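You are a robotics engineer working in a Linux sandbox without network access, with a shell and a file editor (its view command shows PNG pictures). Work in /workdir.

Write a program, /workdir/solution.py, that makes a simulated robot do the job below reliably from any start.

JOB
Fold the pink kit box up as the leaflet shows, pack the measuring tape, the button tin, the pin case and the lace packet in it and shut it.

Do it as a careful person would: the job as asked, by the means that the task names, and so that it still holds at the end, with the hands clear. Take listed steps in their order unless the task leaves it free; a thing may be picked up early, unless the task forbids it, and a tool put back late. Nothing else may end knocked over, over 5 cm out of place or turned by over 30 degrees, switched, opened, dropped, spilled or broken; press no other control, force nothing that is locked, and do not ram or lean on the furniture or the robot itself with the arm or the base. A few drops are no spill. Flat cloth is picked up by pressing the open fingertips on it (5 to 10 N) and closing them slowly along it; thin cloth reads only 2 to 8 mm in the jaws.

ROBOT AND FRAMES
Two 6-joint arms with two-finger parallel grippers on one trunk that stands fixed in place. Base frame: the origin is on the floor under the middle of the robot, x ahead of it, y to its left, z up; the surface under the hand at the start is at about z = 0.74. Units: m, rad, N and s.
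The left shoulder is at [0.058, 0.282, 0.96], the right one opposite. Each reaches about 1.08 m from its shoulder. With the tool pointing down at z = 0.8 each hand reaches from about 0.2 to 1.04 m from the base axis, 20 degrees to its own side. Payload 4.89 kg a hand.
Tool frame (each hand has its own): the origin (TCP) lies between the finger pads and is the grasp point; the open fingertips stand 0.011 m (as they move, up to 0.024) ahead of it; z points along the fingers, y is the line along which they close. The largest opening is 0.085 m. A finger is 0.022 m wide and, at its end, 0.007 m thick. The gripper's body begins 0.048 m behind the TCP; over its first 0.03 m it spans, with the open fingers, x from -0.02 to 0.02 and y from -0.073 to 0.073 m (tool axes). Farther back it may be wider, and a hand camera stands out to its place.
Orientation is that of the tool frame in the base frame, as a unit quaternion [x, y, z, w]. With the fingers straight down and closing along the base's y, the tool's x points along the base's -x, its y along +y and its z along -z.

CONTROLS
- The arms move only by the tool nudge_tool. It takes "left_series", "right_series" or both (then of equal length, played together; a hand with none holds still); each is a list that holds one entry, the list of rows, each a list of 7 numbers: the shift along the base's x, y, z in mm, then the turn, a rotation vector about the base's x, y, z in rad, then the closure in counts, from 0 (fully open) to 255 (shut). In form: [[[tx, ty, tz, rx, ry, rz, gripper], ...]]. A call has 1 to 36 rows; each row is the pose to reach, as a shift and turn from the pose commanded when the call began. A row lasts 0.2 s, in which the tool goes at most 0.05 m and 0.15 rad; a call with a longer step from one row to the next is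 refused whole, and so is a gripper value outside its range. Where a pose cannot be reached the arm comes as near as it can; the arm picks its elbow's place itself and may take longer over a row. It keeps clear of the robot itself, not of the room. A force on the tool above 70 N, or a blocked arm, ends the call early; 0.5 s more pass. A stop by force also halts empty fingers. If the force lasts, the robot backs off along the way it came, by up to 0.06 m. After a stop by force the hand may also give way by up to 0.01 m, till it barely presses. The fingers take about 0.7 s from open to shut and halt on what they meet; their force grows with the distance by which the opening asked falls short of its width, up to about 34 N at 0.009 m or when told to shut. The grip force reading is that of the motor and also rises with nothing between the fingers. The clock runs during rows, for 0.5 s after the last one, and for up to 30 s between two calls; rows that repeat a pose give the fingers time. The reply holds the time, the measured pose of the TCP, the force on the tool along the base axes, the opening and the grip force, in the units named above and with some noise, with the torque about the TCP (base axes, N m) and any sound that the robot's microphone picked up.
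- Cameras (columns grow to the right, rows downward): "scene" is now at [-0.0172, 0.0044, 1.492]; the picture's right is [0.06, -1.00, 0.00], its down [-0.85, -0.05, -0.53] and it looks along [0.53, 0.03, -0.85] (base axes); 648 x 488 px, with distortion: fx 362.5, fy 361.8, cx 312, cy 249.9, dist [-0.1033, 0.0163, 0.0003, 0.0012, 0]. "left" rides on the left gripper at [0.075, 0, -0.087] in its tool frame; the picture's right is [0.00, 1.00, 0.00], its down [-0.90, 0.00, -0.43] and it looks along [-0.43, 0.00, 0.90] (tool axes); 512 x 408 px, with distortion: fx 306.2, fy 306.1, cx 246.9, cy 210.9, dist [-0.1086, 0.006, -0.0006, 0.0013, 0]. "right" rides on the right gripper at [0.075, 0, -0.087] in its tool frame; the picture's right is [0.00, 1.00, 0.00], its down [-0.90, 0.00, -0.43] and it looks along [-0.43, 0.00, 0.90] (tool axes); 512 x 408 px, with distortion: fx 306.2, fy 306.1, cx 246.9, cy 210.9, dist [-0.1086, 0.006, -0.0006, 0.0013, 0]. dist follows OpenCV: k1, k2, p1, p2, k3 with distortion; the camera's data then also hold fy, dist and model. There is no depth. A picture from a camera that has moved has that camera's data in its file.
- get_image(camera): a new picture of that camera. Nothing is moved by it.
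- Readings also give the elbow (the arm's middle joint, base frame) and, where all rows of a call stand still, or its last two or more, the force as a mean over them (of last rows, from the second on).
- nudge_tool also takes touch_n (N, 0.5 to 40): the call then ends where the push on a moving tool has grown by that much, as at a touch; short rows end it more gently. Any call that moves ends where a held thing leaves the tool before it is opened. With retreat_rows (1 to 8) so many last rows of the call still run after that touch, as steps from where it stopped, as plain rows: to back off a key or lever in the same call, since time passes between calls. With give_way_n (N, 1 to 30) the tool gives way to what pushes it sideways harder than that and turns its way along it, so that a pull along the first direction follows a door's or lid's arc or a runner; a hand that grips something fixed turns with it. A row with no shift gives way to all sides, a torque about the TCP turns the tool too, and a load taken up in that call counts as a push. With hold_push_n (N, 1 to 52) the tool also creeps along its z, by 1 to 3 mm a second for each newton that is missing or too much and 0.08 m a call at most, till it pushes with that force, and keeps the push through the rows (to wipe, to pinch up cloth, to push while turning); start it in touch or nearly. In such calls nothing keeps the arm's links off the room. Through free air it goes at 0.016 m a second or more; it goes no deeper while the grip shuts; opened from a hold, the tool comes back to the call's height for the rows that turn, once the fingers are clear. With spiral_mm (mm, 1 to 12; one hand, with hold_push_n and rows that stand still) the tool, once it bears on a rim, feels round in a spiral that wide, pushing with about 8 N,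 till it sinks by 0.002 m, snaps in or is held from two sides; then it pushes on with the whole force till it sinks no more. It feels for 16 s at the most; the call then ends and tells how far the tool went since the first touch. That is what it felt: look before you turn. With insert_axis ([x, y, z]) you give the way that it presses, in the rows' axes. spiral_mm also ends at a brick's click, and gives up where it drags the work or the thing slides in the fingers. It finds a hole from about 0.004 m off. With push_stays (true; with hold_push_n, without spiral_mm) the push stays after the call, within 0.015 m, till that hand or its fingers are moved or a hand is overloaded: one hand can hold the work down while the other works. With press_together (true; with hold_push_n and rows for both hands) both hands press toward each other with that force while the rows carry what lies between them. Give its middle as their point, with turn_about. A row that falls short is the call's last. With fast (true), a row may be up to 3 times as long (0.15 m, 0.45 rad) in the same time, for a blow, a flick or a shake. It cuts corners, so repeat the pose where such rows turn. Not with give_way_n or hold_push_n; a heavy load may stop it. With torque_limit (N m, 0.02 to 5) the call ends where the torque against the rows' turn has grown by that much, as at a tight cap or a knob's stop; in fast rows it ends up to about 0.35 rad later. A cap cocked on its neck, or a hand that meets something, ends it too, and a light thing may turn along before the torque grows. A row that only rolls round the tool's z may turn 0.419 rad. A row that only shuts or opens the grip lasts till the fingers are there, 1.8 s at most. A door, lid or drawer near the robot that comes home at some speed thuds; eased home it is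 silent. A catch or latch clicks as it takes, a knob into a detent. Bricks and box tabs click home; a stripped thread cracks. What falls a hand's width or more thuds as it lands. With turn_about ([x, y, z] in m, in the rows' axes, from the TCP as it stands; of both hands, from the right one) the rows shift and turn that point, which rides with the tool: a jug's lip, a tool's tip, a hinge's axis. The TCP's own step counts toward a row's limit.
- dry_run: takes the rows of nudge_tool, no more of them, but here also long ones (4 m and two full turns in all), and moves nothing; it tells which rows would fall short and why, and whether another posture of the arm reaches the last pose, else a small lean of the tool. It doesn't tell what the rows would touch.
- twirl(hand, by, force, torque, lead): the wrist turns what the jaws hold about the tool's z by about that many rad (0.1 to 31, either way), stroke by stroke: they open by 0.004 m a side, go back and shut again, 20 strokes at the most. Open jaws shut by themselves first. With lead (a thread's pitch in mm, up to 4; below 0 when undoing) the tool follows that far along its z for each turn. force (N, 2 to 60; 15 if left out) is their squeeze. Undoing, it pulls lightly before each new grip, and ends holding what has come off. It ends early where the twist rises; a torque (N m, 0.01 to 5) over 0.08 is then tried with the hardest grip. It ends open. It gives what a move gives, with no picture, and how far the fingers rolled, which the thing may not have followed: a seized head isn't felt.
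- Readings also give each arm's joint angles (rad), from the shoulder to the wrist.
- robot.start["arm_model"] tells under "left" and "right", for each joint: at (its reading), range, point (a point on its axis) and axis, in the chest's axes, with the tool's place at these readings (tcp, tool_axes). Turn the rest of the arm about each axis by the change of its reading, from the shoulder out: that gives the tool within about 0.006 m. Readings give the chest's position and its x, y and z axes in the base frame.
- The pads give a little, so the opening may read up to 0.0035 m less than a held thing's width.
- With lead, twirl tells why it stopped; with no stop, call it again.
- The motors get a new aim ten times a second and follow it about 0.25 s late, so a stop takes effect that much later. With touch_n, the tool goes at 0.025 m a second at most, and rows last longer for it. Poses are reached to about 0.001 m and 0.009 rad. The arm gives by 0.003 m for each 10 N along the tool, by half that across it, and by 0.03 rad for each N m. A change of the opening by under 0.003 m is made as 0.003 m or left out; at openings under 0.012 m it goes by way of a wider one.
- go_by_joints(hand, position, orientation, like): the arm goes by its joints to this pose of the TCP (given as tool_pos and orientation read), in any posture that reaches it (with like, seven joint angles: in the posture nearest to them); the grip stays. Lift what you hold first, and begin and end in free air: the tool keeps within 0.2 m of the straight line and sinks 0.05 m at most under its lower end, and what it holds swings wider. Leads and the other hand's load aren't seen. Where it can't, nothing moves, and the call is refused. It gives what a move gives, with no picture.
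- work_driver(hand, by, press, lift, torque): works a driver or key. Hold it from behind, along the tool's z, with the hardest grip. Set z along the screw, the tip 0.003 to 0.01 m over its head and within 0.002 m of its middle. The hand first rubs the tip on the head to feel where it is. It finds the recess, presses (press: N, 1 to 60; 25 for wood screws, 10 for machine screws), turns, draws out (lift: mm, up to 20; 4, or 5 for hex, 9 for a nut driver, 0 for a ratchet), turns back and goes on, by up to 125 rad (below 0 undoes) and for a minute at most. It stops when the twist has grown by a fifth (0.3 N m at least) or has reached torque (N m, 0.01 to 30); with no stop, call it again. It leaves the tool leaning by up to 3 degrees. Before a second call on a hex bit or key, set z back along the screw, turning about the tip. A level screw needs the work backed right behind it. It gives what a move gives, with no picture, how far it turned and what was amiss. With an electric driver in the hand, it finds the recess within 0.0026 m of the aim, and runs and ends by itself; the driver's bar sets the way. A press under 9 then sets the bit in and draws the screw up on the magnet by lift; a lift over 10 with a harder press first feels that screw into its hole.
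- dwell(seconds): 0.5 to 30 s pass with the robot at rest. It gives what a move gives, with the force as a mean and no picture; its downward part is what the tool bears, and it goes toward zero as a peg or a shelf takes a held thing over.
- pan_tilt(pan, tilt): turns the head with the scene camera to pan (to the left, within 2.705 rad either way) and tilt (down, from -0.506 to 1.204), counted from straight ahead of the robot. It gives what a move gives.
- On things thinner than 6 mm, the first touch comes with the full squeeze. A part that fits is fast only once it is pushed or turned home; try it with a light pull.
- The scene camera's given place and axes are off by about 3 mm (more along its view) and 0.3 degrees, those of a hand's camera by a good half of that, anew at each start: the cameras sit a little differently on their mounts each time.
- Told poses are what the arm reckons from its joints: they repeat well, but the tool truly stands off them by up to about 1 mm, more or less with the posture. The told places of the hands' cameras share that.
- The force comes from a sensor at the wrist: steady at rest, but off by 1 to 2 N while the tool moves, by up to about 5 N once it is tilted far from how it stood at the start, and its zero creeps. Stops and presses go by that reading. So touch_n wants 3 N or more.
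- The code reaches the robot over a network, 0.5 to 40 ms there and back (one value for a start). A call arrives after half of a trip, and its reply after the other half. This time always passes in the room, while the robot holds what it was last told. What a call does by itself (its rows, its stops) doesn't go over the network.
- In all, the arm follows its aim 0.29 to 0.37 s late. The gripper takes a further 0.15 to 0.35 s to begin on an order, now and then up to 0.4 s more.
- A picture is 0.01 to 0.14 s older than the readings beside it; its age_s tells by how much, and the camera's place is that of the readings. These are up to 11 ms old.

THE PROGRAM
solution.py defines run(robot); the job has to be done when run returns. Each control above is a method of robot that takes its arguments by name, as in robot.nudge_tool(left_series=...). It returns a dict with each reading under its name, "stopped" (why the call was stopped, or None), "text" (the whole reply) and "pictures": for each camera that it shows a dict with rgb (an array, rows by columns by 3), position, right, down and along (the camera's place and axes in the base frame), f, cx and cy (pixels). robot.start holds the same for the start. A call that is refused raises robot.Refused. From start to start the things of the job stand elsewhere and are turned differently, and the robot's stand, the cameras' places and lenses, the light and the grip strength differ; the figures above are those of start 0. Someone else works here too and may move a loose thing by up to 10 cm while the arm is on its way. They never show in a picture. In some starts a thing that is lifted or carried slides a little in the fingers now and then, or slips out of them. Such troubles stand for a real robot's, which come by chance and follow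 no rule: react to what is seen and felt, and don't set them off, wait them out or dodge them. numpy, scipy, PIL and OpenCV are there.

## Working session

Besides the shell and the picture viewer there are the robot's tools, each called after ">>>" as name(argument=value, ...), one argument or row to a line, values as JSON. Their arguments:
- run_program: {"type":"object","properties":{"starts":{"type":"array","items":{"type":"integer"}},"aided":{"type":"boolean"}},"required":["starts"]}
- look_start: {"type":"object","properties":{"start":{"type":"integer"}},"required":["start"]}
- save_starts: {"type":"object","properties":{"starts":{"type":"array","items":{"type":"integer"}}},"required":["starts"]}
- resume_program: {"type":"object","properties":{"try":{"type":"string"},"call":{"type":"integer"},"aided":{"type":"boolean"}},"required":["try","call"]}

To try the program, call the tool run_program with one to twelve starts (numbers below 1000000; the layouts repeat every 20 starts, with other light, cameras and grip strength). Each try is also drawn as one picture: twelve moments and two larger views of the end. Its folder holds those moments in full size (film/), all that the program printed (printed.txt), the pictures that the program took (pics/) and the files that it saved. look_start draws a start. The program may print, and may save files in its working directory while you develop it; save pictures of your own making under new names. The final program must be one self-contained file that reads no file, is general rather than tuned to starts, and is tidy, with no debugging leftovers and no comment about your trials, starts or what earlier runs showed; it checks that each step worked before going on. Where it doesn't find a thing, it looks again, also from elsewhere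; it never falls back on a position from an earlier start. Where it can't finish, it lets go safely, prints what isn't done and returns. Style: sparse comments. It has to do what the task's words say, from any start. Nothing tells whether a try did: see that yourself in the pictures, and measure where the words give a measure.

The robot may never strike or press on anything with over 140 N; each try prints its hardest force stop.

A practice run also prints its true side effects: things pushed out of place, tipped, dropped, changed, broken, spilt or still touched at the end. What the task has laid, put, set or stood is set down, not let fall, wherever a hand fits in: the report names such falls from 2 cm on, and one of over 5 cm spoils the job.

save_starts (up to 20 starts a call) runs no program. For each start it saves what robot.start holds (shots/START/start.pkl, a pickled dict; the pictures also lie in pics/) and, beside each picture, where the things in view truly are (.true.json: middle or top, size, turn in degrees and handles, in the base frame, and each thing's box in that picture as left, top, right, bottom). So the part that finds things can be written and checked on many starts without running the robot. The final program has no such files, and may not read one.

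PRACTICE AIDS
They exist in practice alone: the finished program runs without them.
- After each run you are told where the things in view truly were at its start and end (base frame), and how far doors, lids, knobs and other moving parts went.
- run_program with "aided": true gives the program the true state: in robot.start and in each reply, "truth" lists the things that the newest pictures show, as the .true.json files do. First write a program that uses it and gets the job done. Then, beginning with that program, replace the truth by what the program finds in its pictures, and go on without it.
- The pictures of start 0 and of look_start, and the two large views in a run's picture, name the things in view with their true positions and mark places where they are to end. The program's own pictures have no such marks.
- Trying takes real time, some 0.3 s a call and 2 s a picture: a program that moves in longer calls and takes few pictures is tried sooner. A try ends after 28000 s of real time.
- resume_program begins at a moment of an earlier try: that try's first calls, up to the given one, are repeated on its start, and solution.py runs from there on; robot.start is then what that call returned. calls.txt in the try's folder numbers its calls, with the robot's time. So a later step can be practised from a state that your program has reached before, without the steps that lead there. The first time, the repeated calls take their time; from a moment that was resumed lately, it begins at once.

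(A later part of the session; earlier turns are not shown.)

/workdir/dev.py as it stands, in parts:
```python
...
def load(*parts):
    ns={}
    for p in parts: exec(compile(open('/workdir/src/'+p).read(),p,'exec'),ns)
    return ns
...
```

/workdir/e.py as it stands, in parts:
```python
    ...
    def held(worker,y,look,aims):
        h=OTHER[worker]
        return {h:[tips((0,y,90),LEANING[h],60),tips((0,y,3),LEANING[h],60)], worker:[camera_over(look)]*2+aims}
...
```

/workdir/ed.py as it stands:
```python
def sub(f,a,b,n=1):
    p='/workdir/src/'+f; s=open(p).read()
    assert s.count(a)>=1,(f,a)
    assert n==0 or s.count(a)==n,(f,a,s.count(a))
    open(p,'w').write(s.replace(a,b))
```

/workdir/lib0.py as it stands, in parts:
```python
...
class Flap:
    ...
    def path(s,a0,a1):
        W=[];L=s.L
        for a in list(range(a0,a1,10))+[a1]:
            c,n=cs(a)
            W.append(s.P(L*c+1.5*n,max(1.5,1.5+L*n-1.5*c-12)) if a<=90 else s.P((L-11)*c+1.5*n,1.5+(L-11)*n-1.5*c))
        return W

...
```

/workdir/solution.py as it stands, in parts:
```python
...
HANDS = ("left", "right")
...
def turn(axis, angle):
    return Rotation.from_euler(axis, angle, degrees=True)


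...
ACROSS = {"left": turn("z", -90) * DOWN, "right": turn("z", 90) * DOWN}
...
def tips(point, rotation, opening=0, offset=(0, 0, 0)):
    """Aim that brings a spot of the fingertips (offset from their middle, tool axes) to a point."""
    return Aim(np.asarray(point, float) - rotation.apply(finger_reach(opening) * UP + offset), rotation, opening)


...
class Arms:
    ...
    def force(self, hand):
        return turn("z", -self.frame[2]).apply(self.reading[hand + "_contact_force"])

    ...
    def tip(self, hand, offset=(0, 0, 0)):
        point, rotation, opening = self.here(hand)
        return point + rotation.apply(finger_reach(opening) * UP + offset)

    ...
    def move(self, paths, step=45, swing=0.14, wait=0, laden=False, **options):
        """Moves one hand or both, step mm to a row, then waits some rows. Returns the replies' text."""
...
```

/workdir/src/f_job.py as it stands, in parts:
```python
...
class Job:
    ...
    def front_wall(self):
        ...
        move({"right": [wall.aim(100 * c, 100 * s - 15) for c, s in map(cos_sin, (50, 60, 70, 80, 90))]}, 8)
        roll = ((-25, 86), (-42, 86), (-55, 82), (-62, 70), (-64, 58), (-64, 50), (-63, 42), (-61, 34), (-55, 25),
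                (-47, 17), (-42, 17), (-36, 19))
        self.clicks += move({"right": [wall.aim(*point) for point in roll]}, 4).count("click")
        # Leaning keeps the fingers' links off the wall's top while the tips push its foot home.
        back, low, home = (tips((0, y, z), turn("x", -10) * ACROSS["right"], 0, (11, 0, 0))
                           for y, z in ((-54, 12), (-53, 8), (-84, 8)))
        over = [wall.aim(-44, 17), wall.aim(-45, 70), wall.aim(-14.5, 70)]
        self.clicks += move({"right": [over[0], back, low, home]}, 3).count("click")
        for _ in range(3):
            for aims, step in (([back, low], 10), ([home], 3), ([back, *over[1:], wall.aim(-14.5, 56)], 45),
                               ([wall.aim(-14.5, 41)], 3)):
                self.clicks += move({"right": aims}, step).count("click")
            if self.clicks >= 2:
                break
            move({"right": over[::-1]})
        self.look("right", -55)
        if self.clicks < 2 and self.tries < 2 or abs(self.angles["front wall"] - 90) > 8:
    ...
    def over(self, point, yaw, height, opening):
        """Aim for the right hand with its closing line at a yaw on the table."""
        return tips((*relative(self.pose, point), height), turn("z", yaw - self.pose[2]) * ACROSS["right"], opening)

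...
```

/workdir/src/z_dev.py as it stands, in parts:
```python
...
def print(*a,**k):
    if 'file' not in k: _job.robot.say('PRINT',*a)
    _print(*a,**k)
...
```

```bash
cd /workdir && cat src/e_plan.py src/z_dev.py build.py ed.py; ls runs | tail -30; ls runs/052_start29
```

```text
# ---------------------------------------------------------------- finding room

# What a step asks of the box's place, as points of the box frame: (point, distance) to keep from the
# left arm's foot, points that a hand must reach before the trunk, points to be free, points on the table.
Need = namedtuple("Need", "aloof ahead free borne")
LEFT_FOOT = np.array([60.0, 420.0])


def side_need(hand, x):
    y = 28 if hand == "left" else -28
    aloof = [((157 * x, y), 285)] if hand == "left" else [((157 * x, y), 265), ((0, 195), 298)]
    return Need(aloof, [(157 * x, y)], [(169 * x, y - 30), (169 * x, y + 30)], [(100 * x, y)])


def wing_need(x):
    return Need([((146 * x, 230), 285), ((30 * x, 230), 285)], [(146 * x, 230)],
                [(157 * x, 200), (157 * x, 260)], [(100 * x, 200), (100 * x, 260)])


NEEDS = {
    "near side": side_need("left", -1),
    "far side": side_need("left", 1),
    "back ears": Need([((-124, 110), 285), ((-95, 130), 280)], [(-124, 110)], [(140, 110)], [(-91, 80)]),
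    "front": Need([((0, 165), 298)], [(-124, -110), (-130, 15)],
                  [(-30, -211), (30, -211), (140, -110), (-140, -110)], [(-91, -81), (0, -182)]),
    "near wing": wing_need(-1),
    "far wing": wing_need(1),
    "flap": Need([((0, 341), 285)], [(0, 341)], [(-30, 352), (30, 352)], [(-60, 300)]),
    "lid": Need([((0, 380), 305), ((0, 250), 290)], [(-130, 0)],
                [(30, 352), (-25, -155), (25, -155)], [(-91, -81), (-91, 81)]),
}


def distance_to(pose, size, points):
    beyond = abs(relative(pose, points)) - np.array(size) / 2
    return np.linalg.norm(np.maximum(beyond, 0), axis=-1) + np.minimum(beyond.max(-1), 0)


def distance_to_item(item, pose, points):
    if item.round:
        return np.linalg.norm(points - pose[:2], axis=-1) - item.width / 2
    return distance_to(pose, (item.width, item.length), points)


def reachable(yaw):
    """Of the two yaws of a closing line, the one that suits the right wrist."""
    return wrapped(yaw + 30, 180) - 30


def finger_marks(opening):
    """Points round the two fingertips, closing along x."""
    return np.array([(x * (opening / 2 + depth), y) for x in (-1, 1) for depth in (0, 9) for y in (-11, 0, 11)])


class Room:
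    """What stands around the box, and where the box can lie for a step."""

    def __init__(self, leaflet, tray, edge):
        self.leaflet, self.tray, self.edge = leaflet, tray, edge
        self.items, self.homes, self.packed = {}, {}, set()

    def clearance(self, points):
        easel = np.array([*placed(self.leaflet, [(100, 0)])[0], self.leaflet[2]])
        gaps = [distance_to(easel, (200, 430), points), distance_to(self.tray, (320, 130), points)]
        gaps += [distance_to_item(item, pose, points) for item, pose in self.items.items() if item not in self.packed]
        return np.min(gaps, axis=(0, -1))

    def margin(self, poses, need):
        points, distances = zip(*need.aloof)
        return np.min([(np.linalg.norm(placed(poses, points) - LEFT_FOOT, axis=-1) - distances).min(-1),
                       placed(poses, need.ahead)[..., 0].min(-1) - 215,
                       self.clearance(placed(poses, need.free)) - 7,
                       relative(self.edge, placed(poses, need.borne))[..., 0].min(-1) - 5,
                       560 - placed(poses, need.free)[..., 1].max(-1)], axis=0)

    def place_for(self, pose, angles, needs):
        """The way (a list of poses) to a place that suits the first need and as many as can be of the next."""
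        corners = np.vstack([corners for corners, _ in folded(np.zeros(3), angles).values()])[:, :2]
        hull = corners[ConvexHull(corners).vertices]
        rim = np.vstack([np.linspace(a, b, int(np.linalg.norm(b - a) / 12) + 2)
                         for a, b in zip(hull, np.roll(hull, 1, 0))])
        grid = np.stack(np.meshgrid(np.arange(330, 600, 6.0), np.arange(-20, 240, 6.0), np.arange(-30, 31, 3.0)), -1)
        grid = grid.reshape(-1, 3)
        grid = grid[(self.margin(grid, needs[0]) > 1) & (placed(grid, [(0, 323)])[:, 0, 1] < 510)]
        gaps = self.clearance(placed(grid, rim))
        grid, gaps = grid[gaps > 10], gaps[gaps > 10]
        margins = np.minimum.accumulate([self.margin(grid, need) for need in needs])
        score = (np.where(margins > 1, 20 + np.minimum(margins, 15), 0).sum(0) + np.minimum(gaps, 30) / 2
                 - np.linalg.norm(grid[:, :2] - pose[:2], axis=1) / 25 - abs(grid[:, 2]) / 5)
        least = min(8, self.clearance(placed(pose, rim)) - 1)
        for goal in grid[np.argsort(-score)[:400]]:
            for via in ((pose + goal) / 2, [goal[0], *pose[1:]], [*goal[:2], pose[2]], [pose[0], *goal[1:]]):
                way = np.vstack([np.linspace(pose, via, 6)[1:], np.linspace(via, goal, 6)[1:]])
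                if self.clearance(placed(way, rim)).min() >= least:
                    return way
        return None

    def gap_to_others(self, item, points):
        gaps = [distance_to_item(other, pose, points).min(-1) for other, pose in self.items.items() if other != item]
        return np.min([np.full(points.shape[:-2], 50.0), *gaps], axis=0)

    def grasp_for(self, item, box):
        """Yaw of the closing line, width between the fingers and their clearance, for the best grasp."""
        pose = self.items[item]
        if item.round:
            options = [(box[2] + extra, item.width) for extra in range(-90, 90, 15)]
        else:
            options = [(pose[2], item.width), (pose[2] + 90, item.length)]
        rated = []
        for yaw, width in options:
            yaw = reachable(yaw)
            marks = placed([*pose[:2], yaw], finger_marks(min(width + 14, WIDEST)))
            gap = min(self.gap_to_others(item, marks), abs(distance_to(box, (180, 152), marks)).min() - 8)
            rated.append((min(gap, 8) - abs(yaw - box[2]) / 40 - 6 * (width > item.width), yaw, width, gap))
        return max(rated)[1:]

    def spot_for(self, item, box, width):
        """A free spot on the box's floor (box frame) as near as can be to the item's own."""
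        length = item.width + item.length - width
        outline = item_outline(item) if item.round else rectangle(width, length)
        outline = np.vstack([outline, (outline + np.roll(outline, 1, 0)) / 2, [(0, 0)], finger_marks(width + 8)])
        reach = 61 - width / 2
        spots = np.stack(np.meshgrid(np.arange(-reach, reach + 1, 2), np.arange(length / 2 - 63, 71 - length / 2)), -1)
        spots = spots.reshape(-1, 2)
        gaps = self.gap_to_others(item, placed(box, spots[:, None] + outline))
        return spots[np.argmax(10 * np.minimum(gaps, 5) - np.linalg.norm(spots - item.spot, axis=1))]




# ---- dev wrapper
import pickle as _pk, base64 as _b64, time as _time, traceback as _tb
np.set_printoptions(precision=1, suppress=True, linewidth=200)
_SHORT={'left side':'near side','right side':'far side','left lid wing':'near wing','right lid wing':'far wing','lid flap':'flap'}
for _a,_b in (('left','near'),('right','far')):
    for _e in ('front','back'): _SHORT[f'{_a} {_e} ear']=f'{_b} {_e} ear'
def _ab(n): return ''.join(w[0] for w in n.split())+('g' if 'wing' in n else '')
class _Spy:
    def __init__(s,robot,n0): s.r=robot; s.start=robot.start; s.Refused=robot.Refused; s.n=n0; s.truth={}; s.t=robot.start['t']; s.pic=None; s.log=open('moves.txt','w')
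    def __getattr__(s,k):
        f=getattr(s.r,k)
        def call(**kw):
            r=f(**kw); s.n+=1; s.t=r.get('t',s.t)
            if k=='get_image':
                s.truth={t['name']:t for t in r.get('truth') or []}; s.pic=r['pictures'][kw['camera']]
                if _SAVE: _pk.dump((s.pic,s.truth),open('v%03d.pkl'%s.n,'wb'))
            elif k=='nudge_tool':
                ex=[l[:110] for l in r['text'].split('\n') if ('stopped' in l or 'heard' in l or 'out of reach' in l) and 'as much as' not in l]
                if ex: s.say('!',ex)
                A=_job.arms; A.reading=r; fr=[x for x in _tb.extract_stack() if x.name not in('move','call','press')][-1]
                T={t['name']:t for t in r.get('truth') or []}
                print(s.n,'%.1f'%s.t,fr.name,*[f"{h[0]}{A.tip(h)} F{A.force(h)} o{A.opening(h):.1f}" for h in HANDS if h+'_series' in kw],
                      *[f"{_ab(_SHORT.get(n[13:],n[13:]))}={t['now']:.0f}" for n,t in T.items() if 'now' in t and n.startswith('pink')],file=s.log,flush=True)
            return r
        return call
    def say(s,*a): print(s.n,'%.0f'%s.t,*a,file=s.log,flush=True); print(s.n,'%.0f'%s.t,*a,file=_out,flush=True)
_out=open('dev.txt','w')
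_locate=Job.locate
def _loc(self,view,shift=128):
    uns=list(self.unsure); pre=(self.pose.copy(),dict(self.angles),dict(self.slack),uns,dict(self.mounts)); ok=_locate(self,view,shift); T=self.robot.truth
    if _SAVE: _pk.dump(pre,open('p%03d.pkl'%self.robot.n,'wb'))
    b=T.get('pink kit box'); err=self.pose-[b['centre'][0]*1000,b['centre'][1]*1000,b['yaw']] if b else ''
    tr={_SHORT.get(n[13:],n[13:]):t['now'] for n,t in T.items() if 'now' in t and n.startswith('pink')}
    self.robot.say('see',ok,_agree[0],self.pose,err,*[f"{_ab(n)}{'*'*(n in uns)}={a:.0f}"+(f"/{tr[n]:.0f}" if n in tr else '') for n,a in self.angles.items() if n in uns or (n in tr and abs(tr[n]-a)>5)])
    return ok
Job.locate=_loc
_fit=fit_box; _agree=[0]
def fit_box(*a):
    r=_fit(*a); _agree[0]=r[2]; return r
_fi=fit_item
def fit_item(views,item,guess,*a):
    t0=_time.time(); L=_fi(views,item,guess,*a); t=_job.robot.truth.get(item.name)
    tr=(np.array(t['centre'])*1000-TABLE,t['yaw'],t['tilt']) if t else None
    if L is None: _job.robot.say('item',item.name,None,tr)
    else: _job.robot.say('item',item.name,'box',relative(_job.pose,L.pose),'z %.1f tilt %.0f w %d'%(L.height,np.degrees(np.arccos(min(1,L.normal[2]))),L.width),*(('err',np.r_[L.pose[:2],L.height]-tr[0],'yaw %.0f'%wrapped(L.pose[2]-tr[1]-90,180),'true tilt',tr[2]) if t else ()),'%.1fs'%(_time.time()-t0))
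    return L
def _state(j):
    ix=lambda i:ITEMS.index(i); A=j.arms
    return dict(n=j.robot.n,job={k:getattr(j,k) for k in('mounts','angles','slack','unsure','heights','held','todo')},frame=A.frame,aim={h:(a.point,a.rotation.as_quat(),a.opening) for h,a in A.aim.items()},
        room=(j.room.leaflet,j.room.tray,j.room.edge),items={ix(i):p for i,p in j.room.items.items()},packed=[ix(i) for i in j.room.packed],homes={ix(i):p for i,p in j.room.homes.items()})
_attempt=Job.attempt
def _att(self,name):
    self.robot.say('==',name,'real %.0f'%(_time.time()-_T0)); _pk.dump(_state(self),open('state_%s.pkl'%name.replace(' ','_'),'wb'))
    if name==_UNTIL: raise SystemExit
    _attempt(self,name)
Job.attempt=_att
_print=print
def print(*a,**k):
    if 'file' not in k: _job.robot.say('PRINT',*a)
    _print(*a,**k)
_run=run; _Job=Job; _T0=_time.time()
def Job(robot):
    global _job
    _job=_Job(robot)
    if _RESUME:
        s=_pk.loads(_b64.b64decode(_RESUME)); robot.n=s['n']; _job.__dict__.update(s['job']); _job.arms.frame=s['frame']
        _job.arms.aim={h:Aim(p,Rotation.from_quat(q),o) for h,(p,q,o) in s['aim'].items()}
        _job.room=Room(*s['room']); _job.room.items={ITEMS[i]:p for i,p in s['items'].items()}; _job.room.packed={ITEMS[i] for i in s['packed']}
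        if 'homes' in s: _job.room.homes={ITEMS[i]:p for i,p in s['homes'].items()}
        else: _job.room.items={ITEMS[3-i]:p for i,p in s['items'].items()}; _job.room.homes=dict(_job.room.items); _job.todo=[n for n in _job.todo if n not in [i.name for i in ITEMS]][:-1]+[i.name for i in ITEMS]+['shut lid']
        _job.survey=lambda:None
    return _job
def run(robot):
    try: _run(_Spy(robot,0))
    except SystemExit: pass
    except Exception: _print(_tb.format_exc()[-1500:])

_move=Arms.move
def _mv(self,paths,step=45,swing=0.14,wait=0,laden=False,**o):
    D=_X.get('drops',{}).get(_job.todo[0] if _job.todo else '',[]) if laden and wait==1 else []
    if D:
        x,y=D.pop(0); a=paths['right']; e=a[-1]._replace(point=np.array([x,y,a[-1].point[2]]))
        _move(self,{'right':[*a[:-1],e]},step,swing,0,True); _job.robot.say('DEV DROP',x,y)
        _move(self,{'right':[e._replace(opening=e.opening+22)]*4}); raise Stopped('dev drop')
    return _move(self,paths,step,swing,wait,laden,**o)
Arms.move=_mv
import sys,glob,base64,pickle
# usage: build.py final | dev [state.pkl|-] [until]
src=''.join(open(f).read() for f in sorted(glob.glob('/workdir/src/[a-f]_*.py')))
if sys.argv[1]=='dev':
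    res=None
    if len(sys.argv)>2 and sys.argv[2]!='-':
        raw=open(sys.argv[2],'rb').read(); res=base64.b64encode(raw).decode(); print('resume at call',pickle.loads(raw)['n'])
    src+=f"\n_RESUME={res!r}\n_UNTIL={(sys.argv[3] if len(sys.argv)>3 else None)!r}\n_SAVE=True\n_X={sys.argv[4] if len(sys.argv)>4 else '{}'}\n"+open('/workdir/src/z_dev.py').read()
open('/workdir/solution.py','w').write(src); compile(src,'s','exec')
def sub(f,a,b,n=1):
    p='/workdir/src/'+f; s=open(p).read()
    assert s.count(a)>=1,(f,a)
    assert n==0 or s.count(a)==n,(f,a,s.count(a))
    open(p,'w').write(s.replace(a,b))
041_start0
042_start0
043_start0
044_start0
045_start0
046_start3
047_start13
047_start3
048_start0
048_start1
048_start11
048_start13
048_start16
048_start4
048_start7
048_start8
049_start8
050_start11
051_start11
052_start22
052_start25
052_start26
052_start29
052_start30
052_start32
052_start34
052_start35
052_start37
052_start38
052_start39
calls.txt
dev.txt
film
film.png
moves.txt
p012.pkl
p015.pkl
p018.pkl
p031.pkl
p044.pkl
p052.pkl
p055.pkl
p063.pkl
p066.pkl
p069.pkl
p081.pkl
p096.pkl
p099.pkl
p107.pkl
p109.pkl
p112.pkl
p115.pkl
p137.pkl
p140.pkl
p143.pkl
p155.pkl
p166.pkl
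p169.pkl
p172.pkl
p184.pkl
p187.pkl
p190.pkl
p198.pkl
p208.pkl
p215.pkl
p217.pkl
p219.pkl
p226.pkl
p233.pkl
p240.pkl
p247.pkl
pics
printed.txt
solution.py
state_back_ears.pkl
state_far_wing.pkl
state_first_side.pkl
state_flap.pkl
state_front_ears.pkl
state_front_wall.pkl
state_measuring_tape.pkl
state_near_wing.pkl
state_raise_lid.pkl
state_second_side.pkl
v003.pkl
v005.pkl
v008.pkl
v010.pkl
v012.pkl
v015.pkl
v018.pkl
v031.pkl
v044.pkl
v052.pkl
v055.pkl
v063.pkl
v066.pkl
v069.pkl
v081.pkl
v096.pkl
v099.pkl
v107.pkl
v109.pkl
v112.pkl
v115.pkl
v137.pkl
v140.pkl
v143.pkl
v155.pkl
v166.pkl
v169.pkl
v172.pkl
v184.pkl
v187.pkl
v190.pkl
v198.pkl
v201.pkl
v203.pkl
v208.pkl
v215.pkl
v217.pkl
v219.pkl
v222.pkl
v226.pkl
v229.pkl
v233.pkl
v236.pkl
v240.pkl
v243.pkl
v247.pkl
v250.pkl
```

```bash
cd /workdir && grep -n -E "^(8[0-9]|9[0-9]) " runs/052_start29/moves.txt | cut -c1-260; echo; grep -n -E "^(69|7[0-9]|8[0-6]) " runs/052_start34/moves.txt | cut -c1-260; echo; sed -n '/== front wall/,/== .*wing/p' runs/052_start22/moves.txt | cut -c1-260
```

```text
81:80 171.1 _mv r[ 48.  -55.  225.1] F[ 0.5  0.9 -0.7] o85.3 bw=0 nbe=86 fbe=85 ns=88 fs=86 nfe=86 ffe=83 fw=-0 wt=0 l=-0
82:81 171 see True 147 [485.  100.   -3.2] [-1.  -1.  -0.2] nfe*=84/86 ffe*=78/83
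83:81 171 == front wall real 224
84:82 174.8 _mv r[  0.3 -96.   18.8] F[0.5 0.1 0.3] o40.4 fw=-0 wt=0 nfe=86 ffe=83 iw=-0 bw=0 nbe=86 fbe=85 ns=88 fs=86
85:83 176.4 _mv r[  0.3 -96.2   2.3] F[-1.4 -0.2  5.1] o40.8 fw=-0 wt=0 nfe=86 ffe=83 iw=-0 bw=0 nbe=86 fbe=85 ns=88 fs=86
86:84 177.9 _mv r[   1.  -198.4    9.3] F[ 0.6  0.3 -0.2] o40.4 iw=-0 wt=0 bw=0 nbe=86 fbe=85 ns=88 fs=86 fw=-0 nfe=86
87:85 178.8 _mv r[   0.4 -198.3    2.5] F[0.5 0.1 0.2] o40.4 iw=-0 wt=0 bw=0 nbe=86 fbe=85 ns=88 fw=-0 fs=86 nfe=86
88:86 179.9 _mv r[   1.  -198.5    0.7] F[0.4 0.  0.1] o40.4 iw=-0 wt=0 bw=0 nbe=86 fbe=85 ns=88 fw=-0 fs=86 nfe=86
89:87 181.8 _mv r[   1.4 -193.5    0.5] F[  0.3 -14.2   3.5] o40.4 iw=-0 wt=-0 bw=0 nbe=86 fbe=85 fw=-0 ns=88 fs=86 nfe=86
90:88 185.5 _mv r[   0.1 -165.1   58.6] F[ 1.4 -4.7  1.6] o40.8 iw=14 wt=17 bw=0 nbe=86 fbe=85 fw=26 ns=88 fs=86 nfe=86 ffe=83
91:89 189 ! ['stopped in row 14 (right hand): the held thing left the tool; the commanded pose is now the measured one']
92:89 188.6 _mv r[  0.2 -94.7  85.9] F[ 1.2 -1.5  0.8] o0.0 iw=6 wt=12 bw=0 nbe=86 fw=81 fbe=85 ns=87 fs=84 nfe=89 ffe=88
93:90 189.5 _mv r[ -0.3 -91.6  85. ] F[-0.1 -1.7 -0.1] o0.0 iw=6 wt=12 bw=0 nbe=86 fw=84 fbe=85 ns=87 fs=84 nfe=89 ffe=89
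94:91 197.3 _mv r[  0.1 -36.4  23.9] F[1.7 4.8 2.6] o0.0 iw=39 wt=97 fw=88 nfe=90 ffe=90 bw=0 nbe=86 fbe=85 ns=90 fs=90
95:92 199.2 _mv r[  0.2 -50.2  19.4] F[ 0.  12.3 -0.2] o0.0 iw=62 wt=97 fw=89 nfe=90 ffe=90 bw=0 nbe=86 fbe=85 ns=90 fs=90
96:93 203 ! ['stopped in row 16 (left hand): the force on the tool passed its limit at 70 N (the readings are from after the']
97:93 202.8 _mv r[  0.6 -49.6   8.5] F[0.5 1.8 1.1] o0.0 iw=65 fw=89 wt=95 nfe=90 ffe=90 bw=0 nbe=86 fbe=85 ns=90 fs=90
98:93 203 PRINT front wall: stopped in row 16 (left hand): the force on the tool passed its limit at 70 N (the readings are from after the stop); the commanded pose is now the measured one
99:94 207.6 _mv l[-16.  289.3 227.5] F[ 0.3 -1.1 -0.6] o85.3 r[  15.2 -289.7  225.8] F[ 0.7  0.1 -0.5] o85.3 f=0 iw=32 wt=56 l=-0 nwg=0 fw=50 ffe=84 fwg=0 nfe=86
100:95 209.8 _mv l[ 50.9  60.  286.8] F[-0.6 -1.8 -0.6] o85.3 iw=32 wt=56 fbe=85 fw=50 fs=86 ffe=84 nbe=85 nfe=86 bw=0
101:96 210 see True 187 [485.3  75.9  -3.3] [ 0.3 -1.1 -0.3] ffe=78/84 fw*=62/50 wt*=90/56 iw*=90/32
102:97 212.5 _mv l[-16.6 289.7 238.4] F[ 0.7 -0.6 -0.4] o85.3 r[  16.  -289.9  239.2] F[0.8 0.3 0.1] o85.3 f=0 l=-0 iw=32 nwg=0 wt=56 fwg=0 fw=50 bw=0 nbe=85
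103:98 214.8 _mv l[ 50.7  30.  236.7] F[ 0.1 -1.   0.2] o85.3 fbe=85 fs=86 iw=32 ffe=84 wt=56 nbe=85 bw=0 fw=50 ns=88
104:99 215 see True 164 [485.8  75.6  -3.2] [ 0.8 -1.4 -0.2] ffe=79/84 fw=62/50 wt=90/56 iw=90/32

70:69 150 see True 154 [523.3 148.1 -12.5] [-1.7  0.1  0.5] nfe*=85/85 ffe*=84/84
71:69 150 == front wall real 188
72:70 153.6 _mv r[  1.  -96.2  19.5] F[ 0.7 -0.  -0.3] o40.4 fw=-0 wt=0 nfe=85 ffe=84 iw=-0 bw=0 nbe=85 fbe=86 ns=87 fs=86
73:71 155.3 _mv r[  0.4 -96.2   2.5] F[1.4 0.1 3. ] o40.4 fw=-0 wt=0 nfe=85 ffe=84 iw=-0 bw=0 nbe=85 fbe=86 ns=87 fs=86
74:72 156.8 _mv r[   1.3 -198.6    9.1] F[ 0.4 -0.6  0. ] o40.4 iw=-0 wt=0 bw=0 nbe=85 fbe=86 ns=87 fs=86 fw=-0 nfe=85 ffe=84
75:73 157.7 _mv r[   0.8 -198.9    3. ] F[ 0.5 -0.5  0.9] o40.4 iw=-0 wt=0 bw=0 nbe=85 fbe=86 ns=87 fw=-0 fs=86 nfe=85 ffe=84
76:74 158.8 _mv r[   0.8 -198.2    1. ] F[ 0.4 -0.6  0.5] o40.4 iw=-0 wt=0 bw=0 nbe=85 fbe=86 fw=-0 ns=87 fs=86 nfe=85 ffe=84
77:75 160.7 _mv r[   1.4 -193.7    0.8] F[ -0.1 -13.6   0.8] o40.0 iw=-0 wt=-0 bw=0 nbe=85 fbe=86 fw=-0 ns=87 fs=86 nfe=85 ffe=84
78:76 164.4 _mv r[   0.2 -164.8   59.5] F[ 1.2 -6.3  1.7] o40.4 iw=13 wt=14 bw=0 nbe=85 fbe=85 fw=29 ns=87 fs=86 nfe=85 ffe=84
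79:77 167.9 _mv r[  0.5 -92.2  86.8] F[ 0.6 -2.2  0. ] o0.0 iw=6 wt=8 bw=0 fw=85 nbe=85 fbe=85 ns=86 fs=84 nfe=89 ffe=89
80:78 175.8 _mv r[  0.2 -36.7  24.3] F[1. 5. 2.] o0.0 iw=40 wt=96 fw=88 nfe=90 ffe=90 bw=0 nbe=85 fbe=85 ns=90 fs=90
81:79 177.8 _mv r[ -0.1 -50.9  20.3] F[-0.4 12.  -1.3] o0.0 iw=62 wt=97 fw=89 nfe=90 ffe=90 bw=0 nbe=85 fbe=85 ns=90 fs=90
82:80 181 ! ['stopped in row 10 (right hand): the held thing left the tool; the commanded pose is now the measured one']
83:80 180.7 _mv r[  0.6 -43.3   6.8] F[-1.2  2.3  0.5] o0.0 iw=59 fw=89 wt=97 nfe=90 ffe=90 bw=0 nbe=85 fbe=85 ns=90 fs=90
84:81 183 ! ['stopped in row 8 (left hand): the force on the tool passed its limit at 70 N (the readings are from after the ']
85:81 182.8 _mv r[  0.4 -53.    8.8] F[-0.2  2.4  1.4] o0.0 iw=74 fw=89 wt=88 nfe=90 ffe=90 bw=0 nbe=85 fbe=85 ns=90 fs=90
86:81 183 PRINT front wall: stopped in row 8 (left hand): the force on the tool passed its limit at 70 N (the readings are from after the stop); the commanded pose is now the measured one
87:82 187.7 _mv l[-61.8 282.9 228. ] F[ 0.3 -0.6  0.4] o85.2 r[  61.7 -282.7  226. ] F[ 0.5  0.  -0.6] o84.8 f=0 iw=37 wt=56 nwg=0 l=0 ffe=84 fw=50 nfe=85 fwg=0
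88:83 190.0 _mv l[ 51.6  59.7 286.8] F[0.1 0.3 0.2] o85.2 iw=37 wt=56 fbe=85 ffe=84 fs=86 fw=50 nbe=85 bw=0 nfe=85
89:84 190 see True 214 [519.4 124.  -12.5] [-0.6 -2.   0.5] fw*=49/50 wt*=90/56 iw*=90/37
90:85 192.4 _mv l[-61.8 283.4 238.4] F[0.2 0.  0.2] o85.2 r[  61.8 -282.6  239.8] F[ 1.   0.3 -0.2] o84.8 f=0 nwg=0 l=0 wt=56 iw=37 nbe=85 ffe=84 fw=50 fwg=0
91:86 196.1 _mv l[ 0.4 20.7 96.6] F[ 0.5 -0.3 -0.4] o50.4 r[ 50.  -54.9 238.4] F[ 0.9 -0.9 -0.6] o84.8 fbe=85 nbe=85 fs=86 ns=87 iw=37 bw=0 nfe=85 ffe=84 fw=50 wt=56

72 150 == front wall real 193
73 153.4 _mv r[ -0.  -96.9  18.1] F[0.6 0.  0. ] o39.6 fw=-0 wt=0 nfe=85 ffe=84 iw=-0 bw=0 fbe=86 nbe=84 fs=86 ns=87
74 155.1 _mv r[  0.1 -96.5   2.4] F[-0.1 -0.5  4.8] o40.0 fw=-0 wt=0 nfe=85 ffe=84 iw=-0 bw=0 fbe=86 nbe=84 fs=86 ns=87
75 156.5 _mv r[   1.1 -199.1    8.4] F[ 0.1 -0.5 -0.6] o39.6 iw=-0 wt=0 bw=0 fbe=86 nbe=84 fs=86 fw=-0 ns=87 ffe=84
76 157.3 _mv r[   0.9 -198.8    2.2] F[ 0.4 -0.1 -0.6] o39.6 iw=-0 wt=0 bw=0 fbe=86 nbe=84 fw=-0 fs=86 ns=87 ffe=84
77 158.4 _mv r[   0.9 -198.8    0.4] F[-0.2  0.1  0.1] o39.6 iw=-0 wt=0 bw=0 fbe=86 nbe=84 fw=-0 fs=86 ns=87 ffe=84
78 160.4 _mv r[   0.6 -194.9    0.1] F[  0.4 -13.6   0.8] o39.6 iw=-0 wt=-0 bw=0 fbe=86 nbe=84 fw=-0 fs=86 ns=87 ffe=84
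79 164.0 _mv r[  -0.4 -165.4   58.2] F[-0.5 -4.5  1. ] o40.0 iw=13 wt=18 bw=0 fbe=86 nbe=84 fw=27 fs=86 ns=87 nfe=85 ffe=84
80 167.3 _mv r[ -0.4 -93.1  86.3] F[-0.2 -2.2 -0.2] o0.0 iw=6 wt=11 bw=0 fw=84 fbe=86 nbe=84 fs=84 ns=86 nfe=89 ffe=89
81 175.1 _mv r[  0.3 -38.6  23.1] F[-0.   4.8  1.3] o0.0 iw=40 wt=97 fw=88 nfe=90 ffe=90 bw=0 fbe=86 nbe=84 fs=90 ns=90
82 176.9 _mv r[  0.1 -51.7  19.4] F[-0.8 12.5 -1.9] o0.0 iw=62 wt=97 fw=89 nfe=90 ffe=90 bw=0 fbe=86 nbe=84 fs=90 ns=90
83 179 ! ['stopped in row 11 (right hand): the held thing left the tool; the commanded pose is now the measured one']
83 179.3 _mv r[ -0.  -42.1   7. ] F[-0.1  1.8  2.1] o0.0 iw=56 fw=88 wt=97 nfe=90 ffe=90 bw=0 fbe=86 nbe=84 fs=90 ns=90
84 182.1 _mv r[  0.4 -66.1  10. ] F[ 0.1 19.6  6.2] o0.0 iw=109 fw=90 wt=70 nfe=90 ffe=90 bw=0 fbe=86 nbe=84 fs=90 ns=90
85 183 ! ['stopped in row 4 (right hand): the held thing left the tool; the commanded pose is now the measured one']
85 183.3 _mv r[ -0.1 -49.    9. ] F[ 0.2  0.  -0.2] o0.0 iw=109 fw=90 wt=70 nfe=90 ffe=90 bw=0 fbe=86 nbe=84 fs=90 ns=90
86 184.3 _mv r[  0.1 -42.    6.4] F[ 0.6  0.4 -0.5] o0.0 iw=109 fw=90 wt=70 nfe=90 ffe=90 bw=0 fbe=86 nbe=84 fs=90 ns=90
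87 187.1 _mv r[ -0.  -67.    6.5] F[ 1.8 18.5 -0.4] o0.0 iw=109 fw=90 wt=71 nfe=90 ffe=90 bw=0 fbe=86 nbe=84 fs=90 ns=90
88 189.4 _mv r[ -0.3 -78.3  56. ] F[-0.4 -0.2  0. ] o0.0 wt=76 iw=103 fw=90 bw=0 nfe=90 fbe=86 nbe=84 ffe=90 fs=90 ns=90
89 191 ! ['heard: click, click']
89 191.0 _mv r[  0.3 -77.   50.2] F[-2.8 -1.2 21.2] o0.0 wt=88 iw=91 fw=90 nfe=90 ffe=90 bw=0 fbe=86 nbe=84 fs=90 ns=90
90 194.7 _mv r[ 48.2 -54.7 224.7] F[-0.9  0.9 -0.6] o85.2 bw=0 fbe=86 nbe=84 fs=90 ns=90 iw=91 wt=88 fw=89 ffe=90 nfe=90
91 195 see True 132 [422.9 124.4  -0.3] [-0.1 -0.6 -0.3] ffe=83/90 fw*=90/89 wt*=90/88 iw*=90/91
91 195 == far wing real 265
```

```bash
cd /workdir && sed -n '88,96p' runs/052_start29/calls.txt | cut -c1-400; ls runs/052_start29/film
```

```text
88 185.5 s nudge_tool
89 188.6 s nudge_tool
90 189.5 s nudge_tool
91 197.3 s nudge_tool
92 199.2 s nudge_tool
93 202.8 s nudge_tool
94 207.6 s nudge_tool
95 209.8 s nudge_tool
96 209.8 s get_image
00_0s.png
01_24s.png
02_54s.png
03_74s.png
04_104s.png
05_138s.png
06_185s.png
07_236s.png
08_303s.png
09_356s.png
10_442s.png
11_526s.png
```

```bash
cd /workdir && python - <<'E'
from ed import sub
sub('z_dev.py',"""for h in HANDS if h+'_series' in kw],""","""if h+'_series' in kw else f"{h[0]}F{A.force(h)}@{A.tip(h)}" for h in HANDS if h+'_series' in kw or (_job.held and _job.held[0]==h)],""")
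sub('z_dev.py',"""if x.name not in('move','call','press')]""","""if x.name not in('move','call','press','_mv')]""")
E
cp src/f_job.py /tmp/f_job_052.py
python - <<'E'
import sys; sys.path.insert(0,'/workdir')
from ed import sub
sub('f_job.py','''        self.clicks += move({"right": [over[0], back, low, home]}, 3).count("click")
''','''        self.clicks += move({"right": [over[0], back, low]}, 3).count("click")
        for y in range(-56,-86,-3):
            move({"right": [tips((0, y, 8), turn("x", -10) * ACROSS["right"], 0, (11, 0, 0))]}, 3)
''')
E
python build.py dev runs/052_start29/state_front_wall.pkl "near wing"; cp /tmp/f_job_052.py src/f_job.py; grep -n "_UNTIL=" solution.py; python -c "
import pickle;print(pickle.load(open('runs/052_start29/state_front_wall.pkl','rb'))['job']['todo'])"
```

```text
resume at call 81
1345:_UNTIL='near wing'
['front wall', 'near wing', 'far wing', 'flap', 'raise lid', 'measuring tape', 'button tin', 'pin case', 'lace packet', 'shut lid']
```

>>> resume_program(
  try="052_start29",
  call=81,
  aided=true,
)

```text
start 29: the program ran to its end; ended at 224 s after 30 calls; force stops 0; side effects: kit box is still touched; picture: runs/053_start29/film.png
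truly, at the start (base frame, m): pink kit box middle [0.481, 0.084, 0.741], turned 13.0 degrees; measuring tape middle [0.405, -0.206, 0.752], turned -68.0 degrees; pink kit box inside top [0.481, 0.086, 0.743], turned 13.0 degrees; button tin middle [0.484, -0.206, 0.754], turned -96.0 degrees; pin case middle [0.558, -0.198, 0.753], turned -84.0 degrees; lace packet middle [0.632, -0.197, 0.752], turned -91.0 degrees; pink kit box right side middle [0.594, 0.11, 0.741], turned to 0.0 degrees (shut 90.0, open 0.0); notions tray middle [0.52, -0.202, 0.745], turned -88.0 degrees; pink kit box right front ear middle [0.617, 0.005, 0.741], turned to -0.0 degrees (shut 90.0, open 0.0); pink kit box front wall middle [0.504, -0.019, 0.741], turned to -0.0 degrees (shut 90.0, open 0.0); box leaflet middle [0.776, 0.156, 0.873], turned -97.0 degrees; pink kit box right back ear middle [0.57, 0.212, 0.741], turned to 0.0 degrees (shut 90.0, open 0.0); pink kit box wall top middle [0.51, -0.046, 0.741], turned to -0.0 degrees (shut 90.0, open 0.0); pink kit box back wall middle [0.458, 0.187, 0.741], turned to -0.0 degrees (shut 90.0, open 0.0); pink kit box inner wall middle [0.516, -0.072, 0.741], turned to -0.0 degrees (shut 90.0, open 0.0); pink kit box left side middle [0.368, 0.059, 0.741], turned to 0.0 degrees (shut 90.0, open 0.0)
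truly, at the end (base frame, m): pink kit box middle [0.487, 0.099, 0.741], turned -3.0 degrees; measuring tape middle [0.405, -0.206, 0.752], turned -68.0 degrees; pink kit box inside top [0.487, 0.1, 0.743], turned -3.0 degrees; button tin middle [0.484, -0.206, 0.754], turned -96.0 degrees; pin case middle [0.558, -0.198, 0.753], turned -84.0 degrees; lace packet middle [0.632, -0.197, 0.752], turned -91.0 degrees; pink kit box back wall middle [0.493, 0.204, 0.741], turned to 0.3 degrees (shut 90.0, open 0.0); pink kit box left back ear middle [0.427, 0.183, 0.765], turned to 85.5 degrees (shut 90.0, open 0.0); pink kit box right back ear middle [0.556, 0.175, 0.765], turned to 85.0 degrees (shut 90.0, open 0.0); pink kit box left side middle [0.395, 0.104, 0.766], turned to 89.9 degrees (shut 90.0, open 0.0); pink kit box right side middle [0.578, 0.093, 0.766], turned to 89.8 degrees (shut 90.0, open 0.0); pink kit box inner wall middle [0.483, 0.024, 0.766], turned to 90.7 degrees (shut 90.0, open 0.0); pink kit box wall top middle [0.482, 0.02, 0.79], turned to 88.5 degrees (shut 90.0, open 0.0); pink kit box front wall middle [0.482, 0.017, 0.766], turned to 89.4 degrees (shut 90.0, open 0.0); pink kit box left front ear middle [0.42, 0.024, 0.766], turned to 89.6 degrees (shut 90.0, open 0.0); pink kit box right front ear middle [0.545, 0.017, 0.766], turned to 89.6 degrees (shut 90.0, open 0.0)
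truly, parts that move: pink kit box right side turns from 90 (shut) to 0 (open) degrees: 0 at the start, 0 to 146.7 on the way, 89.8 at the end; pink kit box right front ear turns from 90 (shut) to 0 (open) degrees: -0 at the start, -27.9 to 152.7 on the way, 89.6 at the end; pink kit box front wall turns from 90 (shut) to 0 (open) degrees: -0 at the start, -0 to 90.5 on the way, 89.4 at the end; pink kit box right back ear turns from 90 (shut) to 0 (open) degrees: 0 at the start, -27.9 to 155.9 on the way, 85 at the end; pink kit box wall top turns from 90 (shut) to 0 (open) degrees: -0 at the start, -0 to 97 on the way, 88.5 at the end; pink kit box back wall turns from 90 (shut) to 0 (open) degrees: -0 at the start, -0 to 0.3 on the way, 0.3 at the end; pink kit box inner wall turns from 90 (shut) to 0 (open) degrees: -0 at the start, -0 to 107.3 on the way, 90.7 at the end; pink kit box left side turns from 90 (shut) to 0 (open) degrees: 0 at the start, 0 to 149.6 on the way, 89.9 at the end
```

```bash
cd /workdir && cut -c1-170 runs/053_start29/moves.txt
```

```text
81 171 == front wall real 151
82 174.7 feel_table lF[-2.3  0.2 39. ]@[ 0.7 15.5  8.2] r[  0.2 -96.1  18.6] F[0.5 0.  0.3] o40.4 fw=-0 wt=0 nfe=86 ffe=83 iw=-0 bw=0 nbe=86 fbe=85 ns=88 fs=86
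83 176.4 feel_table lF[-2.2  0.6 38.8]@[ 0.8 15.6  8.2] r[  0.3 -96.3   2.5] F[-1.7 -0.3  4.2] o40.8 fw=-0 wt=0 nfe=86 iw=-0 ffe=83 bw=0 nbe=86 fbe=85 ns=88 fs=86
84 178.0 lift_edge lF[-2.6  1.  39.2]@[ 0.8 15.6  8.2] r[   0.9 -198.3    8.7] F[ 0.4  0.3 -0.4] o40.4 iw=-0 wt=0 bw=0 nbe=86 fbe=85 ns=88 fs=86 fw=-0 nfe=86
85 178.9 lift_edge lF[-2.3  0.6 38.7]@[ 0.8 15.6  8.2] r[   1.2 -198.     2.6] F[0.3 0.2 0.2] o40.4 iw=-0 wt=0 bw=0 nbe=86 fbe=85 ns=88 fw=-0 fs=86 nfe=86
86 180.0 lift_edge lF[-2.2  0.7 39.2]@[ 0.8 15.5  8.2] r[   1.2 -198.3    0.5] F[0.4 0.3 0.1] o40.4 iw=-0 wt=0 bw=0 nbe=86 fbe=85 fw=-0 ns=88 fs=86 nfe=86
87 181.8 lift_edge lF[-2.2  1.4 38.7]@[ 0.8 15.7  8.2] r[   1.3 -193.4    0.2] F[  0.6 -13.8   0.9] o40.4 iw=-0 wt=-0 bw=0 nbe=86 fbe=85 fw=-0 ns=88 fs=86 nfe=86
88 185.5 lift_edge lF[-1.3  1.1 38.9]@[ 0.7 16.3  8.2] r[   0.1 -165.    58.4] F[ 0.9 -4.6  1.7] o40.8 iw=14 wt=15 bw=0 nbe=86 fbe=85 fw=28 ns=88 fs=86 nfe=86 ffe=83
89 188 ! ['stopped in row 11 (right hand): the held thing left the tool; the commanded pose is now the measured one']
89 188.0 front_wall lF[-1.3  1.4 39. ]@[ 0.7 16.3  8.1] r[  -0.  -114.9   83.5] F[ 0.9 -1.8  0. ] o0.0 iw=8 wt=12 bw=0 nbe=86 fbe=85 fw=67 ns=87 fs=85 nfe=87 ffe=86
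90 189 ! ['stopped in row 4 (right hand): the held thing left the tool; the commanded pose is now the measured one']
90 189.3 front_wall lF[-1.5  1.4 39. ]@[ 0.7 16.3  8.1] r[ -0.1 -91.8  84.9] F[ 0.6 -1.7  0.4] o0.0 iw=6 wt=10 bw=0 nbe=86 fw=84 fbe=85 ns=87 fs=84 nfe=89 ffe=89
91 190.2 front_wall lF[-1.5  1.  38.7]@[ 0.7 16.4  8.2] r[ -0.1 -91.6  84.9] F[ 0.5 -1.7  0.8] o0.0 iw=6 wt=10 bw=0 nbe=86 fw=84 fbe=85 ns=87 fs=84 nfe=89 ffe=89
92 198.1 front_wall lF[-1.1  1.1 39. ]@[ 0.8 16.4  8.2] r[  0.  -36.6  23.6] F[-0.5  4.4  2.7] o0.0 iw=39 wt=97 fw=88 nfe=90 ffe=90 bw=0 nbe=86 fbe=85 ns=90 fs=90
93 199.9 front_wall lF[-1.5  0.4 38.8]@[ 0.8 16.3  8.2] r[  0.  -50.5  19.9] F[ 1.5 12.6 -1.7] o0.0 iw=62 wt=97 fw=89 nfe=90 ffe=90 bw=0 nbe=86 fbe=85 ns=90 fs=90
94 202.4 front_wall lF[-1.4  0.6 38.6]@[ 0.8 16.3  8.1] r[  0.2 -41.3   6.6] F[-0.1  1.   2.8] o0.0 iw=57 fw=89 wt=97 nfe=90 ffe=90 bw=0 nbe=86 fbe=85 ns=90 fs=90
95 203.5 front_wall lF[-1.6  0.3 38.9]@[ 0.8 16.3  8.2] r[ -0.3 -43.8   5.7] F[1.3 3.1 0.6] o0.0 iw=60 fw=89 wt=97 nfe=90 ffe=90 bw=0 nbe=86 fbe=85 ns=90 fs=90
96 204.6 front_wall lF[-1.3  0.3 38.7]@[ 0.8 16.3  8.2] r[ -0.  -45.2   5.6] F[-0.5  6.5 -0.1] o0.0 iw=62 fw=89 wt=97 nfe=90 ffe=90 bw=0 nbe=86 fbe=85 ns=90 fs=90
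97 205.5 front_wall lF[-1.5 -0.2 39.1]@[ 0.8 16.2  8.2] r[ -0.1 -46.2   6.2] F[ 1.7 13.6 -1. ] o0.0 iw=63 fw=89 wt=96 nfe=90 ffe=90 bw=0 nbe=86 fbe=85 ns=90 fs=90
98 206.4 front_wall lF[-1.2 -1.9 39. ]@[ 0.8 15.8  8.2] r[ -0.1 -47.8   6.6] F[ 0.3 17.1 -0.9] o0.0 iw=67 fw=89 wt=94 nfe=90 ffe=90 bw=0 nbe=86 fbe=85 ns=90 fs=90
99 207.4 front_wall lF[-1.1 -2.9 39.7]@[ 0.6 15.2  8.1] r[  0.2 -51.3   8.6] F[ 2.  16.3  3.5] o0.0 iw=76 fw=89 wt=87 nfe=90 ffe=90 bw=0 nbe=86 fbe=85 ns=90 fs=90
100 208.3 front_wall lF[-1.  -3.5 39.3]@[ 0.6 15.   8.1] r[  0.1 -53.    8.8] F[ 2.2 18.5  2.8] o0.0 iw=82 fw=89 wt=84 nfe=90 ffe=90 bw=0 nbe=86 fbe=85 ns=90 fs=90
101 209.4 front_wall lF[-0.8 -4.  39.1]@[ 0.7 14.8  8.1] r[  0.2 -55.7   9. ] F[ 1.7 18.3  3.1] o0.0 iw=91 fw=89 wt=78 nfe=90 ffe=90 bw=0 nbe=86 fbe=85 ns=90 fs=90
102 210.3 front_wall lF[-0.9 -5.1 39. ]@[ 0.9 14.4  8.2] r[  0.3 -58.8   9.2] F[ 2.2 19.8  3.3] o0.0 iw=100 fw=89 wt=73 nfe=90 ffe=90 bw=0 nbe=86 fbe=85 ns=90 fs=90
103 211.2 front_wall lF[-0.8 -4.4 39.3]@[ 0.9 14.3  8.2] r[ -0.1 -62.4   9. ] F[ 2.3 16.7  3.8] o0.0 iw=107 fw=90 wt=70 nfe=90 ffe=90 bw=0 nbe=86 fbe=85 ns=90 fs=90
104 212.2 front_wall lF[-0.8 -5.9 39.1]@[ 0.9 14.1  8.2] r[ -0.1 -64.5   8.7] F[ 2.8 20.4  3.1] o0.0 iw=107 fw=90 wt=73 nfe=90 ffe=90 bw=0 nbe=86 fbe=85 ns=90 fs=90
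105 213 ! ['stopped in row 4 (right hand): the held thing left the tool; the commanded pose is now the measured one']
105 213.4 front_wall lF[-0.7 -5.2 38.9]@[ 0.9 14.1  8.2] r[ -0.7 -43.    8.5] F[ 0.7 -0.6  0.6] o0.0 iw=100 wt=79 fw=90 nfe=90 ffe=90 bw=0 nbe=86 fbe=85 ns=90 fs=90
106 214.3 front_wall lF[-0.7 -4.7 39.2]@[ 0.9 14.1  8.2] r[ -0.1 -42.    6.2] F[ 0.7 -0.2  0.7] o0.0 iw=100 fw=90 wt=79 nfe=90 ffe=90 bw=0 nbe=86 fbe=85 ns=90 fs=90
107 217 ! ['heard: click, click']
107 217.2 front_wall lF[-0.7 -6.9 39. ]@[ 0.9 13.8  8.1] r[ -0.6 -65.2   6. ] F[ 0.  22.7  0. ] o0.0 iw=99 fw=90 wt=81 nfe=90 ffe=90 bw=0 nbe=86 fbe=85 ns=90 fs=90
108 218.9 front_wall lF[-1.3 -5.4 39. ]@[ 0.9 13.8  8.1] r[ -0.2 -77.4  56.2] F[0.8 0.  0.1] o0.0 wt=81 iw=98 fw=90 bw=0 nfe=90 nbe=86 fbe=85 ffe=90 ns=90 fs=90
109 220.6 front_wall lF[-0.2 -6.2 38.2]@[ 0.9 13.8  8.1] r[  0.1 -75.8  50.2] F[-2.3 -1.  21.3] o0.0 wt=88 iw=91 fw=90 nfe=90 ffe=90 bw=0 nbe=86 fbe=85 ns=90 fs=90
110 224.2 look lF[-0.9 -5.7 39.1]@[ 0.9 13.9  8.1] r[ 47.4 -55.3 224.4] F[ 0.7  0.8 -0.6] o85.3 bw=0 nbe=86 fbe=85 ns=90 fs=90 iw=91 wt=88 fw=89 nfe=90 ffe=90
111 224 see True 134 [486.1  98.2  -3.5] [-0.9 -0.8 -0.5] nfe=82/90 ffe=82/90 fw*=88/89 wt*=90/88 iw*=90/91
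111 224 == near wing real 215
```

```bash
cd /workdir && cut -c1-300 runs/052_start29/printed.txt | head -30; echo; cut -c1-300 runs/052_start34/printed.txt | head; grep -l "70 N" runs/*/dev.txt; for d in runs/048_* runs/052_*; do echo $d $(awk '/== front wall/{f=1} /== .*wing/{f=0} f' $d/moves.txt | grep -E "heard" | cut -c1-40 | tr '\n' ' ') $(awk '/== front wall/{f=1} /== .*wing/{f=0} f' $d/moves.txt | grep -c "r\["); done
```

```text
front wall: stopped in row 16 (left hand): the force on the tool passed its limit at 70 N (the readings are from after the stop); the commanded pose is now the measured one
measuring tape: out of reach
measuring tape: out of reach
measuring tape: out of reach
measuring tape: out of reach
measuring tape: out of reach
measuring tape: out of reach
Stopped: measuring tape keeps going wrong. Not done: measuring tape, button tin, pin case, lace packet, shut lid.

front wall: stopped in row 8 (left hand): the force on the tool passed its limit at 70 N (the readings are from after the stop); the commanded pose is now the measured one
front wall: not right yet
front wall: not right yet
front wall: not right yet
front wall: not right yet
front wall: not right yet
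Stopped: front wall keeps going wrong. Not done: front wall, near wing, far wing, flap, raise lid, measuring tape, button tin, pin case, lace packet, shut lid.
runs/052_start29/dev.txt
runs/052_start34/dev.txt
runs/048_start0 109 247 ! ['heard: click, click'] 23
runs/048_start1 100 217 ! ['heard: click, click'] 15
runs/048_start11 96 219 ! ['heard: click, click'] 24
runs/048_start13 111 236 ! ['heard: click, click'] 15
runs/048_start16 94 211 ! ['heard: click, click'] 23
runs/048_start4 101 217 ! ['heard: click, click'] 16
runs/048_start7 100 213 ! ['heard: click, click'] 15
runs/048_start8 108 250 ! ['heard: click, click'] 23
runs/052_start22 89 191 ! ['heard: click, click'] 18
runs/052_start25 126 270 ! ['heard: click, click', 'stopp 17
runs/052_start26 94 207 ! ['heard: click, click'] 17
runs/052_start29 43
runs/052_start30 102 218 ! ['heard: click, click'] 17
runs/052_start32 83 184 ! ['heard: click, click'] 17
runs/052_start34 121
runs/052_start35 97 205 ! ['heard: click, click'] 18
runs/052_start37 99 212 ! ['heard: click, click', 'stoppe 17
runs/052_start38 84 183 ! ['heard: click, click'] 17
runs/052_start39 103 230 ! ['heard: click, click'] 17
```

```bash
cd /workdir && cat > solution.py <<'E'
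def run(robot):
    print(robot.start["text"])
E
```

```text
(no output)
```

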